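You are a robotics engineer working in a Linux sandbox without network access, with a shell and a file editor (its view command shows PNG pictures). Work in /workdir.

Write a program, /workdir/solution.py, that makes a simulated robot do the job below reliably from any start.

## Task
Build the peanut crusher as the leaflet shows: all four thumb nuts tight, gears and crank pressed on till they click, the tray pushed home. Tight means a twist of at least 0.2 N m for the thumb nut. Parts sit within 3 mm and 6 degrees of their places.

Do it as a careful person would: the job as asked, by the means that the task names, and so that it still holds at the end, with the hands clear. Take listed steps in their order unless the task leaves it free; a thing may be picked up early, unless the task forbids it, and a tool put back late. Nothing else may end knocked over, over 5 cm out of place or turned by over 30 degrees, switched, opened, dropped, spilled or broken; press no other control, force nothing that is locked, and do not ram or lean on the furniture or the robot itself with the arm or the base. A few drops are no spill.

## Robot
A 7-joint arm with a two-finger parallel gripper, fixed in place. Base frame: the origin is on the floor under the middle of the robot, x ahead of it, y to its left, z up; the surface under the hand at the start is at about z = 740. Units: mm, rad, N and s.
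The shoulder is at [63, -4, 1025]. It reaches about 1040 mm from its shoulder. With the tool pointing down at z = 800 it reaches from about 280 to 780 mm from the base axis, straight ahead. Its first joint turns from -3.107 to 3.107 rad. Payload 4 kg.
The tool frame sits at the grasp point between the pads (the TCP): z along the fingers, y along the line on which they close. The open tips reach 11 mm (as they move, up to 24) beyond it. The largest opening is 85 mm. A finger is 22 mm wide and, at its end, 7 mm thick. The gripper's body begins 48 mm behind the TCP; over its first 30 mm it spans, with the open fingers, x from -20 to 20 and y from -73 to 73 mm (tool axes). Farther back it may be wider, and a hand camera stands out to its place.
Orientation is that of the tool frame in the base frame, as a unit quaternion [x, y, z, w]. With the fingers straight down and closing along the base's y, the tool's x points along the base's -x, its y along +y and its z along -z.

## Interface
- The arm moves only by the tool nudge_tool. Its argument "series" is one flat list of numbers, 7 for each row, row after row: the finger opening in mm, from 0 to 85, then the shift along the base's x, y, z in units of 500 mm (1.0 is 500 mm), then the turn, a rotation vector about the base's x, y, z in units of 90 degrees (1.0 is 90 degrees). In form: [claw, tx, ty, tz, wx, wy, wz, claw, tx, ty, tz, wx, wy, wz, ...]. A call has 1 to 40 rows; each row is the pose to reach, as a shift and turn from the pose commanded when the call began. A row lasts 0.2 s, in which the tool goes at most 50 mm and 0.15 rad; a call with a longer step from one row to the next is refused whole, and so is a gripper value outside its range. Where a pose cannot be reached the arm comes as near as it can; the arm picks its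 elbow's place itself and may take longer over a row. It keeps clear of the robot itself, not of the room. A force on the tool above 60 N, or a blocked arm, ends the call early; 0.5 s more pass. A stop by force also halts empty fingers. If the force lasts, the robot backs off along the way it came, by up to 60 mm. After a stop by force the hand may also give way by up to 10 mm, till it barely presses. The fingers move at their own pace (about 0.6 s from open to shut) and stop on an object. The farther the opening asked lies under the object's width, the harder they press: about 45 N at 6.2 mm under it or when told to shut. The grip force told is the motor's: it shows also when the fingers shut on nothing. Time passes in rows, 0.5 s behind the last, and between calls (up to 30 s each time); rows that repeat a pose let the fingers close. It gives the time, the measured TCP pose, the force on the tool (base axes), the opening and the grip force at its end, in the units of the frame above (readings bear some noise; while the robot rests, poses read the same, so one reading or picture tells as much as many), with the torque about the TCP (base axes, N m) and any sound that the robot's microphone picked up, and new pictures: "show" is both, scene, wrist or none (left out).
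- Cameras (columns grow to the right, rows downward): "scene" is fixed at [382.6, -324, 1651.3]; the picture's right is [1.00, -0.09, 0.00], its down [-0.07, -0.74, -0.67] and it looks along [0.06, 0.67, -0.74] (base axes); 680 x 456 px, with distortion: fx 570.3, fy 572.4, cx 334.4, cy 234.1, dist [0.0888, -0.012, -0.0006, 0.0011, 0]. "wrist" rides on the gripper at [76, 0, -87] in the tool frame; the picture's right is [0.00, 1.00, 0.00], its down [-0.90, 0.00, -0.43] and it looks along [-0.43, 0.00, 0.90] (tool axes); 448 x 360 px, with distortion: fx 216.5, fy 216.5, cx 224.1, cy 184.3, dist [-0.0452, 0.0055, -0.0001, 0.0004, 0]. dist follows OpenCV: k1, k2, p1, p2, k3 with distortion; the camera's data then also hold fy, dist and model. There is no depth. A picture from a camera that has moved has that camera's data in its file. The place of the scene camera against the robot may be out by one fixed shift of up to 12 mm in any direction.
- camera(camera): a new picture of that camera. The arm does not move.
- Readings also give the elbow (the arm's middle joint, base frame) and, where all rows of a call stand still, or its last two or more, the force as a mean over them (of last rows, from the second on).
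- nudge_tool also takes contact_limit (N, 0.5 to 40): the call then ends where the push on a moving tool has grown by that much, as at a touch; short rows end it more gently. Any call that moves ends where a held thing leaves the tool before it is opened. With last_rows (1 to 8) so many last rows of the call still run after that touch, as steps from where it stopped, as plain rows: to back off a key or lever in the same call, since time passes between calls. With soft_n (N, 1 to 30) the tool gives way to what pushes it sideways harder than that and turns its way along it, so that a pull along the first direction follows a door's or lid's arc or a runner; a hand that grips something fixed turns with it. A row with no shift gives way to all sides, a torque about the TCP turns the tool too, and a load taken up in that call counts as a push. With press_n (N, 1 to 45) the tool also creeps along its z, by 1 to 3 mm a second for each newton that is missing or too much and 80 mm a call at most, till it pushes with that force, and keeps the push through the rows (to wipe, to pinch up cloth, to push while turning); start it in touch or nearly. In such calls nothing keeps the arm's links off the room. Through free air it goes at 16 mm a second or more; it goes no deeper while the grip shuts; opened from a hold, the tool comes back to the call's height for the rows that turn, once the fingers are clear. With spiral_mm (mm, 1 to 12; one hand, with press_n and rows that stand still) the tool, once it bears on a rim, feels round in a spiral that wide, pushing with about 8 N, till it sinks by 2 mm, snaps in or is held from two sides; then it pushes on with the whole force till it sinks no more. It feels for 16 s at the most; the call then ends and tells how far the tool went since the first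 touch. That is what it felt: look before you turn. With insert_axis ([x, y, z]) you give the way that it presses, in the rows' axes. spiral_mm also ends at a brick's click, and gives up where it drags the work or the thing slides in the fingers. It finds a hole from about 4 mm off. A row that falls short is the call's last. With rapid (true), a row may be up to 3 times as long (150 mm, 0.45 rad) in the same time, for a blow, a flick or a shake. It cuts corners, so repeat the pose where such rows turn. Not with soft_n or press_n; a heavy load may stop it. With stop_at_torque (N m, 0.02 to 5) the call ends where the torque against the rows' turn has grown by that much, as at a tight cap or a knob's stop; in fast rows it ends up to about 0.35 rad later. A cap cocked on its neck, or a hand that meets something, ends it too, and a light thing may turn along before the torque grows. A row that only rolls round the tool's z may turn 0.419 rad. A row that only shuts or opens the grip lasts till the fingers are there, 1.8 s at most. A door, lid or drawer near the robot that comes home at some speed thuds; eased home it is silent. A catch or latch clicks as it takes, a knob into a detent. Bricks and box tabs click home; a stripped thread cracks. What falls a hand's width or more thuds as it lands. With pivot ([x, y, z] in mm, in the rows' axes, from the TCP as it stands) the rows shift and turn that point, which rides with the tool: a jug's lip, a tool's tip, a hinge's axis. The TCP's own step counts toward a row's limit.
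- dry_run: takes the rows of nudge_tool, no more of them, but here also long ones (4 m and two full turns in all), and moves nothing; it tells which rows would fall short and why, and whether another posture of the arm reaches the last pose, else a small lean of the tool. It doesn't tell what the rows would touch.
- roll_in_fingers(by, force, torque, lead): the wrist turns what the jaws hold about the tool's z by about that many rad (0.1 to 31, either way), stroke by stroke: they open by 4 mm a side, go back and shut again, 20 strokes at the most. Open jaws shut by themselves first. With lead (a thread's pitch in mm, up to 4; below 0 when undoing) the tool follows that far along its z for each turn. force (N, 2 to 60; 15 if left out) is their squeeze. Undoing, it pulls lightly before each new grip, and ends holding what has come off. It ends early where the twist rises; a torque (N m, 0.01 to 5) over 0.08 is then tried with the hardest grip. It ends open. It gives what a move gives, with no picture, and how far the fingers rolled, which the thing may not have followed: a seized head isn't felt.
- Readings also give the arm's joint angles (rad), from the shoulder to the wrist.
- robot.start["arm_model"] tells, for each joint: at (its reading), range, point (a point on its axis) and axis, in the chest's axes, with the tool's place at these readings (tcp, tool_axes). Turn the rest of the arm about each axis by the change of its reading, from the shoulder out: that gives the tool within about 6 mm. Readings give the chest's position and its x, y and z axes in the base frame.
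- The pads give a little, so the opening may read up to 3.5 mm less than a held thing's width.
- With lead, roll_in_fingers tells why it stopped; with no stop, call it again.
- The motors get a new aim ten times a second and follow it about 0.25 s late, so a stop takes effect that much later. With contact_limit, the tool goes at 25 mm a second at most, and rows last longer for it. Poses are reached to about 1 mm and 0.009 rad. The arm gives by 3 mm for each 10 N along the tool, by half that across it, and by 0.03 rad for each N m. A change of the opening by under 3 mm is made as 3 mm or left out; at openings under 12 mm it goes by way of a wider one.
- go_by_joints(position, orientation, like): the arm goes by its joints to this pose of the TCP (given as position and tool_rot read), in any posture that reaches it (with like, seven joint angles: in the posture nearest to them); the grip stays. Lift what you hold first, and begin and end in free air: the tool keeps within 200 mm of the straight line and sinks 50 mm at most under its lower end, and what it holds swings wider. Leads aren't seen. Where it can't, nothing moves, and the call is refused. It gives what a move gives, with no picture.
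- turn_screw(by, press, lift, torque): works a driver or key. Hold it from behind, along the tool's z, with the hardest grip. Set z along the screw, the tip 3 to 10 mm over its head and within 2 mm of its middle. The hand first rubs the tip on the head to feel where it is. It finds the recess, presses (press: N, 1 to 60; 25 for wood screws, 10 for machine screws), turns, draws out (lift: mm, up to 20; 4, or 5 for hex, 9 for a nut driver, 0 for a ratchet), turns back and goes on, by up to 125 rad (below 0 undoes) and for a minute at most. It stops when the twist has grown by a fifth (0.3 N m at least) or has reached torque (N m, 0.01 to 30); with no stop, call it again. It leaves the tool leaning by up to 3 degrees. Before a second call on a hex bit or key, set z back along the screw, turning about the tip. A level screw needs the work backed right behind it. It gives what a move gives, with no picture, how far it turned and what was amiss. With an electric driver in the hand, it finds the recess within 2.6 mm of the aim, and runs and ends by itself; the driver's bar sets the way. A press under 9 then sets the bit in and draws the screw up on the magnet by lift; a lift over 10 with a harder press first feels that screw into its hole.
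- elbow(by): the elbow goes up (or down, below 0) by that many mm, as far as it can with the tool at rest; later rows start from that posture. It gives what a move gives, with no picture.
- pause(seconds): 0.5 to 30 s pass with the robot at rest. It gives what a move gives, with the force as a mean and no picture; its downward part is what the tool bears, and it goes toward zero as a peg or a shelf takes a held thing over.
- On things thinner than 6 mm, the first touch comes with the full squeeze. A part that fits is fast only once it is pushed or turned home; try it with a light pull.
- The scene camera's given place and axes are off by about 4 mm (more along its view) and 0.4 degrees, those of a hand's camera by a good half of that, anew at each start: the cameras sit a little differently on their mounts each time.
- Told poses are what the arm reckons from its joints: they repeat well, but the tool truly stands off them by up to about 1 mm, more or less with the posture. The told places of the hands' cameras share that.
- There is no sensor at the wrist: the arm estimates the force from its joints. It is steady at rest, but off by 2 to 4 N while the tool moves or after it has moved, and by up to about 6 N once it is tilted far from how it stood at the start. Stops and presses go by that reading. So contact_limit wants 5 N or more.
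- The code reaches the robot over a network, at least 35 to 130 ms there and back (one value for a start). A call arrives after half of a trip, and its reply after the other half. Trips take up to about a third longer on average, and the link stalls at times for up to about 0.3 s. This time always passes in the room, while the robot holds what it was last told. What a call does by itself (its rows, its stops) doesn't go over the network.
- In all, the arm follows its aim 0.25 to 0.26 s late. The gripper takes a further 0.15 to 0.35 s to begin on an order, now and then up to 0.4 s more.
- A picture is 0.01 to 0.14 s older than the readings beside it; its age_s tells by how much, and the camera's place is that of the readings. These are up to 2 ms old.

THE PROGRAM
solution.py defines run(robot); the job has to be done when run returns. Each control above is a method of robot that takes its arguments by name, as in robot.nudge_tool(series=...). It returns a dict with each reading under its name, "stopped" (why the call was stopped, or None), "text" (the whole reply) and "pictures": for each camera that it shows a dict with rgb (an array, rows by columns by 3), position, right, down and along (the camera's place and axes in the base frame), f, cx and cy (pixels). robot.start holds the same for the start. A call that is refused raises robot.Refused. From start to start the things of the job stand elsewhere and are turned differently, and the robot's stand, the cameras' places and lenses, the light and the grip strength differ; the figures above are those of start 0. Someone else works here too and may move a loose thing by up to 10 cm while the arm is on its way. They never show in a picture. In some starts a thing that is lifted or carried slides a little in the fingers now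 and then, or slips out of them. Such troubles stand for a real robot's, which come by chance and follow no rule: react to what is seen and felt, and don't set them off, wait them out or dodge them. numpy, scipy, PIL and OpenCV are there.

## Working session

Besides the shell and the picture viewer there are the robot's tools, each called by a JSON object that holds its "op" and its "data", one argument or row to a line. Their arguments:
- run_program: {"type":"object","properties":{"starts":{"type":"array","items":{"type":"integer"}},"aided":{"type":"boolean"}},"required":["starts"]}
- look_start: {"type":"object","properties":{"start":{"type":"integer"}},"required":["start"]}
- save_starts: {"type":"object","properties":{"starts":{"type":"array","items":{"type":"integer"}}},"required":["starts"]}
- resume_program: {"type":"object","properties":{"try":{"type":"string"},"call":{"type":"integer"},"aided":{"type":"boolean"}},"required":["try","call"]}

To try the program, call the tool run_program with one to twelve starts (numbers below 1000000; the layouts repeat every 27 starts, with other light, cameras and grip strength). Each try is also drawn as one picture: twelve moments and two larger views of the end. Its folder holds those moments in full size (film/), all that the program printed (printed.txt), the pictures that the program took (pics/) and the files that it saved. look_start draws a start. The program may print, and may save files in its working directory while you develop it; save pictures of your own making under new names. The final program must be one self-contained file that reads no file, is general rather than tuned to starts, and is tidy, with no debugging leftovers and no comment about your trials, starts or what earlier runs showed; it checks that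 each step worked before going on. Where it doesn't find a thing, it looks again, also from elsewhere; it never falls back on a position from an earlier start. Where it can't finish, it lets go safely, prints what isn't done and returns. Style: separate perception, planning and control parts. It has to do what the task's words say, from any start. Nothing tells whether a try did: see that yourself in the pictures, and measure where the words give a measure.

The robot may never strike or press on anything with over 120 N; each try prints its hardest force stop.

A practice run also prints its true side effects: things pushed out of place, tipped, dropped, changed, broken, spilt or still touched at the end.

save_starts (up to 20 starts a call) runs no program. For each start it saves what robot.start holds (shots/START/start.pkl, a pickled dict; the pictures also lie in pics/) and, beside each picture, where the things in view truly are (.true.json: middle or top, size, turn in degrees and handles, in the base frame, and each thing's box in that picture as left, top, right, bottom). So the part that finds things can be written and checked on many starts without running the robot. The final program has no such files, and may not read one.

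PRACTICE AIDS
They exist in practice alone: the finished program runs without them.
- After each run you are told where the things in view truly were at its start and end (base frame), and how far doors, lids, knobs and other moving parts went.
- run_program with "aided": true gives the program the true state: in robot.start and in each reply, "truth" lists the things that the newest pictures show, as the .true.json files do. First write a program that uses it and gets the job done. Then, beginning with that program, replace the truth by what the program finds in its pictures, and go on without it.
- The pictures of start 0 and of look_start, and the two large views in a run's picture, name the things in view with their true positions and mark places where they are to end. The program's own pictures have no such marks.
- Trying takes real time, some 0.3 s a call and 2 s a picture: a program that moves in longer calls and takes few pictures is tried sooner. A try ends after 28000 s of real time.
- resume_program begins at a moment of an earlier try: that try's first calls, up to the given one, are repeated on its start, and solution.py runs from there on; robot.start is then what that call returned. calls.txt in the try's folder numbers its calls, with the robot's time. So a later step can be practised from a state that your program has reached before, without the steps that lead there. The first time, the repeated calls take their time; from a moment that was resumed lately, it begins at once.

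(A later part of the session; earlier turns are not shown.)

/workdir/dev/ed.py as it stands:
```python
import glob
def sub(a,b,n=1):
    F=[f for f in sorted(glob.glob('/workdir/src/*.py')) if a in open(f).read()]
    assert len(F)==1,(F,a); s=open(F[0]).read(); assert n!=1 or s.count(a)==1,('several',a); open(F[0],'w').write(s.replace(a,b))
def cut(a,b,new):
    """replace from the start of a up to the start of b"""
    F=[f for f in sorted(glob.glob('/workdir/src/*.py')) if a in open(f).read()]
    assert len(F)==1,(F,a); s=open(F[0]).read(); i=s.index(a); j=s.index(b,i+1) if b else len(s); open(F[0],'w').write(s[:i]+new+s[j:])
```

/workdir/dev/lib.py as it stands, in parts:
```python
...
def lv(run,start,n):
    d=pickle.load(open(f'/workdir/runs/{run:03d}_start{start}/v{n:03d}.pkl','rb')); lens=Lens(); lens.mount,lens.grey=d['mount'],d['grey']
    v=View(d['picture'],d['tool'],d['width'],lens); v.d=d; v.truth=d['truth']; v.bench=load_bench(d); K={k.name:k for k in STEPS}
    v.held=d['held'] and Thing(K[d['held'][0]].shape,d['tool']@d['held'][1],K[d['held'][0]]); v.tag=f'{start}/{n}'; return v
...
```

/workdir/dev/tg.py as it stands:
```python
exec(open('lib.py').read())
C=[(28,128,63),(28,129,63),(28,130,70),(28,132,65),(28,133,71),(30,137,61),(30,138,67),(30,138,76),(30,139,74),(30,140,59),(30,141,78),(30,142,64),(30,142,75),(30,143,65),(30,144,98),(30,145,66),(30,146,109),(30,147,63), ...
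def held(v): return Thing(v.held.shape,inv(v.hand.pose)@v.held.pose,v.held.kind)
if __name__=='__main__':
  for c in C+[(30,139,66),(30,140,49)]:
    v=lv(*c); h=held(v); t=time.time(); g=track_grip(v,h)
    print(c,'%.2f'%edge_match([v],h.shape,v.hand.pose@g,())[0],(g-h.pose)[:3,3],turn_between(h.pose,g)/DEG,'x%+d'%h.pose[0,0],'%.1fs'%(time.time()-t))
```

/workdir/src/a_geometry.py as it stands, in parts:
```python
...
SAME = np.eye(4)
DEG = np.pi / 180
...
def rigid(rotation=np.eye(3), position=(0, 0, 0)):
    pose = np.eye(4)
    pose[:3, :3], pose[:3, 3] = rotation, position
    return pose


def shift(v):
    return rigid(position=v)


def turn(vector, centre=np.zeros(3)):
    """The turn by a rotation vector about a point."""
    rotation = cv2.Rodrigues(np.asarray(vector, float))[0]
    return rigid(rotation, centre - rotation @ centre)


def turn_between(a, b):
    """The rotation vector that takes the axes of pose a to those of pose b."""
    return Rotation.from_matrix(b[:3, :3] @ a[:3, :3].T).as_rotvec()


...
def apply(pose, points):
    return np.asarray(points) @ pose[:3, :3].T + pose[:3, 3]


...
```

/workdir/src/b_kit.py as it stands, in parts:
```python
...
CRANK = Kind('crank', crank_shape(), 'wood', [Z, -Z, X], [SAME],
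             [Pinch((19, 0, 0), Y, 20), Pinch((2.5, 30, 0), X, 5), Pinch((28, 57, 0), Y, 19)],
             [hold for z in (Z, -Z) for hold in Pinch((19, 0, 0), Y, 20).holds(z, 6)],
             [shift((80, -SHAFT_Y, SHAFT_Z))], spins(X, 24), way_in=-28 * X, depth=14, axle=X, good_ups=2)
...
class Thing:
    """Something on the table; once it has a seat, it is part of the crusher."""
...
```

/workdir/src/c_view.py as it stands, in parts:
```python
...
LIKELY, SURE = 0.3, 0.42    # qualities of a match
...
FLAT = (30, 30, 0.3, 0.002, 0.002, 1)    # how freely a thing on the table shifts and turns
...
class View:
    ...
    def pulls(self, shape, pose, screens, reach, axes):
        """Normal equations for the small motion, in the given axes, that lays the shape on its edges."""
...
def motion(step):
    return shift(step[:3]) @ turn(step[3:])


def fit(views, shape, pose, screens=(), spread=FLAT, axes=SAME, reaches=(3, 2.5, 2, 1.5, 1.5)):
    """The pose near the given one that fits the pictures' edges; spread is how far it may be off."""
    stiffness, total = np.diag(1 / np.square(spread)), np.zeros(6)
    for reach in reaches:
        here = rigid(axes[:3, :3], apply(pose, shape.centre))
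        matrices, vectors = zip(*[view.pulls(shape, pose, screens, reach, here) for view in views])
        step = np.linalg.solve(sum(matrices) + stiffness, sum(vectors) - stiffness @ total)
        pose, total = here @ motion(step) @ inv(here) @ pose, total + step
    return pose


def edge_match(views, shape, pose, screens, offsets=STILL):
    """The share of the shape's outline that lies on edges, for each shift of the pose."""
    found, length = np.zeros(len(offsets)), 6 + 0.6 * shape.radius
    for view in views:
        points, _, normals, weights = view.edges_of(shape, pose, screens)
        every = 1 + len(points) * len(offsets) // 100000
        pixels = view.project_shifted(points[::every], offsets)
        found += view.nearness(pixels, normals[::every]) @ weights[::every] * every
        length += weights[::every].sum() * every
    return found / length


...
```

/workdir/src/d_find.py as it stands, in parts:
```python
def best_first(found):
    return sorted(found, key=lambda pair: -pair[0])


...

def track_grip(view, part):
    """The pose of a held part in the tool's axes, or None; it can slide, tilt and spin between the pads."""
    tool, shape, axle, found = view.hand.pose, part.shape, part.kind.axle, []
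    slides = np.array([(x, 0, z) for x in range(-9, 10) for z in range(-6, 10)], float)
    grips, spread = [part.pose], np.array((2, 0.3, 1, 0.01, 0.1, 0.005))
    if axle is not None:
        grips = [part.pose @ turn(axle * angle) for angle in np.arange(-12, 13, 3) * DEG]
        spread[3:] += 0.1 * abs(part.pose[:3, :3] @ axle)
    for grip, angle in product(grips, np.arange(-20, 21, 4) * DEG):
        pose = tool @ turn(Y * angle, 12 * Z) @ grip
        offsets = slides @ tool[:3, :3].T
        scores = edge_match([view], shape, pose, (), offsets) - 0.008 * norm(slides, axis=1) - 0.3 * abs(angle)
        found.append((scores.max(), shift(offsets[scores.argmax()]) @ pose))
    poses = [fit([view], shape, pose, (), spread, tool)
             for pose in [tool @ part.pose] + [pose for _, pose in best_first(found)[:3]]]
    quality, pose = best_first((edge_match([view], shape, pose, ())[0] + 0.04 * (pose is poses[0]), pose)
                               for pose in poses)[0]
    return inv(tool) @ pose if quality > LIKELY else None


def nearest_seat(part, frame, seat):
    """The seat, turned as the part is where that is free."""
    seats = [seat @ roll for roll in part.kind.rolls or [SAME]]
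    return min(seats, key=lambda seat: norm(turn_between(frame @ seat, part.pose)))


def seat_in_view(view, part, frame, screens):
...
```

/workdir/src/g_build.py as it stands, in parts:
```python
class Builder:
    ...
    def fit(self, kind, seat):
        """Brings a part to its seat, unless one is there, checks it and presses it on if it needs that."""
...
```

View /tmp/v.png

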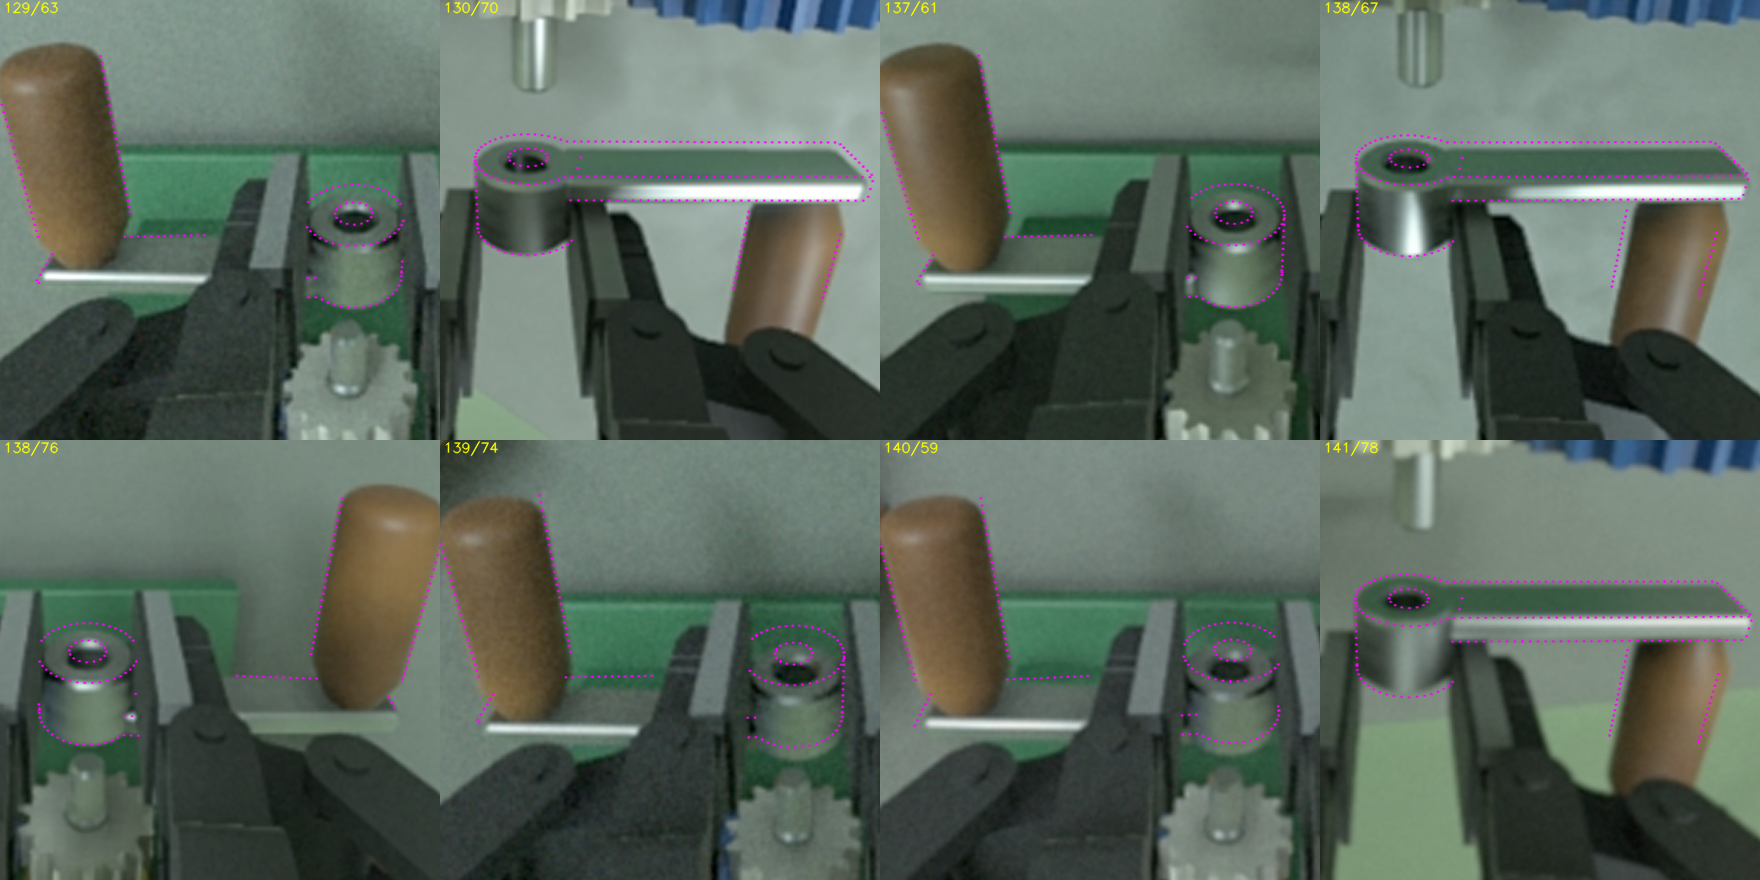

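```bash
cd /workdir/dev && python3 - <<'EOF'
from ed import *
cut("def fit(views","def edge_match",'''def fit(views, shape, pose, screens=(), spread=FLAT, axes=SAME, reaches=(3, 2.5, 2, 1.5, 1.5), pivot=None):
    """The pose near the given one that fits the pictures' edges; spread is how far it may be off."""
    stiffness, total = np.diag(1 / np.square(spread)), np.zeros(6)
    for reach in reaches:
        here = rigid(axes[:3, :3], apply(pose, shape.centre if pivot is None else pivot))
        matrices, vectors = zip(*[view.pulls(shape, pose, screens, reach, here) for view in views])
        step = np.linalg.solve(sum(matrices) + stiffness, sum(vectors) - stiffness @ total)
        pose, total = here @ motion(step) @ inv(here) @ pose, total + step
    return pose


''')
cut("def track_grip(","def nearest_seat",'''def track_grip(view, part):
    """The pose of a held part in the tool's axes, or None. Most likely it has only shifted aside or spun."""
    tool, shape, axle = view.hand.pose, part.shape, part.kind.axle
    grips, spin = [part.pose], np.zeros(6)
    if axle is not None:
        grips = [part.pose @ turn(axle * angle) for angle in np.arange(-12, 13, 3) * DEG]
        spin[3:] = 0.1 * abs(part.pose[:3, :3] @ axle)

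    def best(depths, tilts, spread):
        slides, found = np.array([(x, 0, z) for x in range(-9, 10) for z in depths], float), []
        for grip, tilt in product(grips, tilts):
            pose, offsets = tool @ turn(Y * tilt, 12 * Z) @ grip, slides @ tool[:3, :3].T
            scores = edge_match([view], shape, pose, (), offsets) - 0.008 * norm(slides, axis=1) - 0.3 * abs(tilt)
            found.append((scores.max(), shift(offsets[scores.argmax()]) @ pose))
        poses = [fit([view], shape, pose, (), spread + spin, tool, pivot=np.zeros(3))
                 for _, pose in best_first(found)[:3]]
        return best_first((edge_match([view], shape, pose, ())[0], pose) for pose in poses)[0]

    snug = best([0], [0], (2, 0.3, 0.05, 0.01, 0.003, 0.005))
    slid = best(range(-6, 10), np.arange(-20, 21, 4) * DEG, (2, 0.3, 1, 0.01, 0.1, 0.005))
    if DEBUG: print('   A %.2f B %.2f'%(snug[0],slid[0]),(inv(tool)@slid[1]-part.pose)[:3,3],turn_between(part.pose,inv(tool)@slid[1])/DEG,end=' => ')
    quality, pose = slid if slid[0] > snug[0] + 0.06 else snug
    return inv(tool) @ pose if quality > LIKELY else None


''')
EOF
sed -i '2i DEBUG=1' tg.py; python3 tg.py
```

```text
   A 0.61 B 0.69 [-2.47 -0.13  2.14] [-2.21 -3.84 -0.21] => (28, 128, 63) 0.69 [-2.47 -0.13  2.14] [-2.21 -3.84 -0.21] x+0 0.3s
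   A 0.64 B 0.65 [ 0.18 -0.03 -0.64] [ 0.94 -0.53  0.02] => (28, 129, 63) 0.64 [-0.12  0.02  0.  ] [ 1.41 -0.04 -0.05] x+1 0.3s
   A 0.70 B 0.71 [-1.39  0.08  2.05] [-2.78 -3.14 -0.16] => (28, 130, 70) 0.70 [-1.26  0.17 -0.01] [-0.74 -0.06 -0.31] x+0 0.3s
   A 0.62 B 0.63 [-1.24 -0.   -0.66] [ 1.8   0.01 -0.26] => (28, 132, 65) 0.62 [-1.57 -0.13 -0.01] [ 2.33  0.02 -0.15] x+1 0.3s
   A 0.60 B 0.61 [-1.96 -0.04  0.05] [0.73 2.54 0.16] => (28, 133, 71) 0.60 [-2.02  0.06  0.  ] [ 2.2   0.04 -0.15] x+1 0.3s
   A 0.61 B 0.63 [ 0.81 -0.25 -0.94] [ 1.37 -1.16 -0.13] => (30, 137, 61) 0.61 [ 0.39 -0.22 -0.01] [ 2.08 -0.05  0.13] x+0 0.3s
   A 0.63 B 0.64 [-1.5   0.14  1.38] [-3.06 -3.03 -0.17] => (30, 138, 67) 0.63 [-1.58  0.23 -0.01] [-2.16 -0.05 -0.49] x-1 0.3s
   A 0.66 B 0.66 [-0.34 -0.1  -2.23] [ 0.04 -0.02 -0.  ] => (30, 138, 76) 0.66 [-0.46 -0.02 -0.  ] [-2.12 -0.01 -0.06] x+0 0.3s
   A 0.62 B 0.65 [-1.15 -0.21 -1.74] [ 1.16 -1.73  0.03] => (30, 139, 74) 0.62 [-2.01 -0.13 -0.  ] [ 2.08 -0.03  0.07] x+1 0.3s
   A 0.62 B 0.65 [-1.37 -0.01 -0.92] [2.39 0.03 0.3 ] => (30, 140, 59) 0.62 [-1.89 -0.16 -0.01] [3.23 0.08 0.49] x+0 0.3s
   A 0.60 B 0.73 [-1.17  0.07  1.25] [-0.24 -6.38 -0.07] => (30, 141, 78) 0.73 [-1.17  0.07  1.25] [-0.24 -6.38 -0.07] x-1 0.3s
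   A 0.60 B 0.62 [-3.19  0.15  0.71] [ 3.41  1.2  -0.19] => (30, 142, 64) 0.60 [-3.03  0.17  0.01] [ 2.85  0.09 -0.42] x+0 0.3s
   A 0.56 B 0.61 [ 0.87  0.05 -2.02] [-0.51 -1.49  0.27] => (30, 142, 75) 0.56 [-0.76 -0.05 -0.  ] [0.47 0.02 0.22] x+1 0.3s
   A 0.63 B 0.68 [-1.69 -0.11  2.13] [-2.28 -4.64 -0.07] => (30, 143, 65) 0.63 [-1.5   0.01 -0.01] [-0.88 -0.   -0.25] x-1 0.3s
   A 0.61 B 0.65 [-1.14 -0.15 -1.53] [ 0.26 -1.14  0.29] => (30, 144, 98) 0.61 [-2.04 -0.28 -0.01] [ 1.25 -0.07  0.56] x+1 0.3s
   A 0.63 B 0.71 [-0.86 -0.    1.67] [-2.36 -2.92 -0.15] => (30, 145, 66) 0.71 [-0.86 -0.    1.67] [-2.36 -2.92 -0.15] x-1 0.3s
   A 0.61 B 0.65 [ 0.59 -0.06 -2.03] [-0.02 -2.49  0.25] => (30, 146, 109) 0.61 [-0.42 -0.01 -0.01] [ 1.3  -0.09  0.68] x+1 0.3s
   A 0.64 B 0.74 [-1.49 -0.09  0.86] [-1.96 -3.8  -0.28] => (30, 147, 63) 0.74 [-1.49 -0.09  0.86] [-1.96 -3.8  -0.28] x+0 0.3s
   A 0.59 B 0.62 [-2.16 -0.09 -0.17] [ 0.75 -0.53 -0.05] => (30, 148, 68) 0.59 [-1.91  0.03 -0.  ] [ 1.14 -0.08  0.18] x+1 0.3s
   A 0.58 B 0.57 [-0.54  0.18 -0.22] [0.13 0.95 8.41] => (30, 139, 66) 0.58 [-0.71  0.18  0.  ] [ 0.05  0.05 -7.87] x+0 0.6s
   A 0.64 B 0.65 [-1.19  0.26 -0.3 ] [ 0.14 -0.29 11.77] => (30, 140, 49) 0.64 [-1.35  0.25 -0.  ] [ 0.17 -0.05 11.83] x+0 0.4s
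```

```bash
cd /workdir/dev && cat > tg2.py <<'EOF'
exec(open('lib.py').read())
import re,collections
DEBUG=0
R=collections.defaultdict(list)
for f in sorted(glob.glob('/workdir/runs/0[23][08]_start1[2-4]*/log.txt')):
    L=open(f).read().split('\n'); run,s=int(f[14:17]),int(f[23:26])
    for i,l in enumerate(L):
        if 'track_grip' in l and 'slid' in l:
            v=lv(run,s,int(L[i-1].split()[-1])); h=Thing(v.held.shape,inv(v.hand.pose)@v.held.pose,v.held.kind)
            if h.kind is CRANK: continue
            old=np.concatenate(eval(l.split('slid ')[1].replace('] [','],[')))[[0,2,4]]
            g=track_grip(v,h); new=np.r_[(g-h.pose)[:3,3],turn_between(h.pose,g)/DEG][[0,2,4]] if g is not None else np.full(3,np.nan)
            R[h.kind.name].append(np.r_[old,new])
            if abs(old[1])>1.3 or abs(old[2])>3 or abs(new[1])>1.3 or abs(old[0]-new[0])>1.2 or g is None: print(v.tag,h.kind.name,old,new,flush=True)
for k,r in R.items(): print(k,len(r),np.nanmedian(r,0),1.48*np.nanmedian(abs(r-np.nanmedian(r,0)),0))
EOF
timeout 570 python3 tg2.py
```

```text
128/30 long silver roller [ 0.5  -1.36  1.2 ] [-0.07 -0.    0.08]
128/33 clamp bar [ 0.5 -1.4  0.2] [ 0.54 -1.49  0.29]
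128/36 clamp bar [-0.2  -1.37 -0.  ] [-0.47 -0.01  0.07]
129/22 bearing block [ 0.51 -0.89  1.2 ] [-0.86 -0.   -0.01]
129/34 clamp bar [ 0.38 -1.7  -0.4 ] [ 0.45 -1.81 -0.35]
129/39 thumb nut [-1.01 -2.65 -2.4 ] [-1.02 -2.64 -2.37]
129/69 catch tray [-0.02 -2.93  0.4 ] [-0.48 -1.46  0.33]
129/71 catch tray [ 0.95 -0.72  1.2 ] [ 1.17 -1.96  0.59]
129/73 catch tray [ 1.76 -2.73  0.  ] [ 1.44 -1.73  0.1 ]
129/77 catch tray [ 2.4  -3.05  0.6 ] [ 2.09 -2.18  0.45]
129/79 catch tray [ 1.39 -2.37  0.5 ] [0.22 0.   0.14]
129/81 catch tray [ 1.11 -0.67  0.9 ] [ 1.53 -1.93  0.64]
129/83 catch tray [ 0.67 -0.56  0.8 ] [ 0.91 -1.78  0.42]
129/85 catch tray [ 1.3 -2.9  0.5] [ 1.09 -2.11  0.57]
129/96 catch tray [ 0.97 -0.62  0.9 ] [ 1.31 -1.95  0.52]
129/98 catch tray [ 0.65 -0.62  0.9 ] [ 0.91 -1.72  0.66]
130/15 bearing block [ 0.35 -0.78  1.  ] [-1.03  0.    0.02]
130/21 bearing block [ 0.46 -1.08  1.1 ] [-1.08 -0.01  0.  ]
132/11 bearing block [-0.29 -1.98 -1.3 ] [-0.32 -1.95 -1.35]
132/35 clamp bar [ 0.3 -1.5 -0. ] [-1.13 -0.01 -0.13]
132/40 clamp bar [ 0.19 -2.    0.4 ] [ 0.29 -2.27  0.5 ]
133/11 bearing block [-0.37 -1.49 -2.3 ] [-1.1  -0.01 -0.06]
133/14 bearing block [ 0.08 -0.63  1.4 ] [-1.18 -0.01 -0.01]
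133/17 bearing block [-0.05 -1.64 -0.4 ] [-1.27 -0.01 -0.05]
133/20 bearing block [ 0.29 -0.91  1.1 ] [-0.95 -0.    0.01]
133/26 long silver roller [ 0.37 -1.31  1.1 ] [ 1.06 -1.79 -0.04]
133/81 catch tray [-1.32  0.82 -0.3 ] [-3.04 -0.01 -0.22]
138/28 long silver roller [ 0.57 -1.96  0.6 ] [ 0.16 -0.66 -1.57]
138/34 clamp bar [ 0.55 -1.52 -0.7 ] [ 0.39 -0.01  0.06]
138/36 clamp bar [ 0.11 -1.55 -0.1 ] [-0.12 -0.01  0.08]
139/15 bearing block [ 0.34 -1.46 -0.5 ] [-1.06 -0.01  0.  ]
139/33 clamp bar [-0.19  1.73  0.2 ] [-0.31  2.08 -0.03]
140/13 bearing block [ 0.12 -0.95  0.5 ] [-1.26 -0.01  0.05]
140/16 bearing block [-0.19 -1.01  1.2 ] [-1.68 -0.01  0.05]
140/19 bearing block [ 0.57 -0.96  1.2 ] [-0.93 -0.01 -0.08]
140/28 long silver roller [ 0.08 -0.89 -0.7 ] [-2.01 -0.01  0.03]
140/34 clamp bar [-0.4  -1.46  0.1 ] [-0.37 -1.61  0.27]
140/40 thumb nut [-1.04 -2.15 -0.5 ] [-2.23 -0.01 -0.02]
140/49 small white gear [ 0.3  -0.19  0.8 ] [-1.35 -0.   -0.05]
140/65 catch tray [3.24 4.03 3.7 ] [3.2  4.08 3.73]
141/22 bearing block [-0.63 -1.42 -0.2 ] [-2.01 -0.01  0.02]
141/41 long silver roller [ 0.08 -1.64 -0.4 ] [-0.07 -0.   -0.13]
141/44 clamp bar [ 0.68 -1.5  -0.2 ] [ 0.39 -0.01 -0.01]
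141/71 large blue gear [-0.82 -0.68 -9.7 ] [-0.72 -0.01 -0.03]
142/19 bearing block [-0.01 -1.67 -0.1 ] [-1.36 -0.01 -0.02]
142/22 bearing block [-0.24 -0.59  1.7 ] [-1.52 -0.    0.08]
142/31 clamp bar [ 1.76 -1.45 -0.3 ] [ 1.18 -0.01 -0.02]
142/83 catch tray [-0.99  0.86  0.3 ] [-2.28 -0.   -0.13]
143/32 long silver roller [ 0.86 -2.27  0.9 ] [ 0.37 -0.78 -1.71]
143/38 clamp bar [ 0.29 -1.68 -0.  ] [ 0.32 -1.77 -0.01]
144/59 long silver roller [1.92 2.94 2.7 ] [1.95 2.89 2.77]
144/84 hopper [-0.4  -1.52 -0.1 ] [-0.51 -1.43 -0.22]
145/13 bearing block [ 0.04 -0.87  0.2 ] [-1.19  0.    0.06]
145/19 bearing block [ 0.55 -1.64 -0.3 ] [-0.81 -0.01 -0.02]
145/28 long silver roller [ 0.18 -0.95 -0.8 ] [-1.3  -0.01  0.03]
146/77 clamp bar [ 0.72 -1.44 -0.1 ] [ 0.46 -0.01  0.05]
146/91 thumb nut [-0.66 -2.02 -0.6 ] [-1.86 -0.02 -0.07]
146/115 catch tray [ 1.52 -2.35  0.5 ] [ 1.52 -2.35  0.47]
147/69 catch tray [ 0.78 -1.61  0.5 ] [ 0.78 -1.62  0.54]
148/19 bearing block [-0.31 -0.95  0.5 ] [-1.75 -0.01  0.07]
148/28 long silver roller [ 0.59 -1.48  0.7 ] [ 0.6  -0.23 -2.25]
148/31 clamp bar [ 0.19 -1.53 -0.3 ] [ 0.23 -1.62 -0.23]
148/34 clamp bar [ 0.9  -1.62 -1.  ] [ 0.66 -0.01  0.  ]
148/36 clamp bar [ 0.08 -1.87 -0.3 ] [ 0.17 -2.12 -0.15]
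clamp bar 45 [ 0.21 -1.22 -0.2   0.02 -0.01  0.  ] [0.36 0.41 0.3  0.44 0.01 0.06]
bearing block 76 [-0.18 -0.63 -0.05 -0.79 -0.    0.  ] [0.32 0.44 1.04 0.4  0.   0.06]
short black roller 18 [-0.22 -0.21 -1.15 -0.24 -0.01 -0.08] [0.32 0.47 0.81 0.17 0.01 0.08]
long silver roller 18 [ 0.13 -0.6  -0.7   0.01 -0.01 -0.73] [0.41 1.09 1.33 0.55 0.13 1.31]
thumb nut 74 [-0.49 -0.29 -0.9  -0.47 -0.01 -0.07] [0.49 0.46 0.44 0.39 0.01 0.04]
small white gear 19 [-0.49 -0.19  0.1  -0.72  0.    0.01] [0.31 0.36 0.44 0.44 0.   0.02]
large blue gear 21 [-0.61 -0.27  0.   -0.74 -0.    0.  ] [0.28 0.47 0.3  0.36 0.01 0.04]
hopper 27 [ 0.09 -0.57  0.1  -0.09 -0.02  0.04] [0.47 0.38 0.15 0.35 0.01 0.09]
catch tray 39 [ 0.61 -0.56  0.4  -0.02 -0.01  0.1 ] [1.35 0.73 0.74 1.77 0.01 0.34]
```

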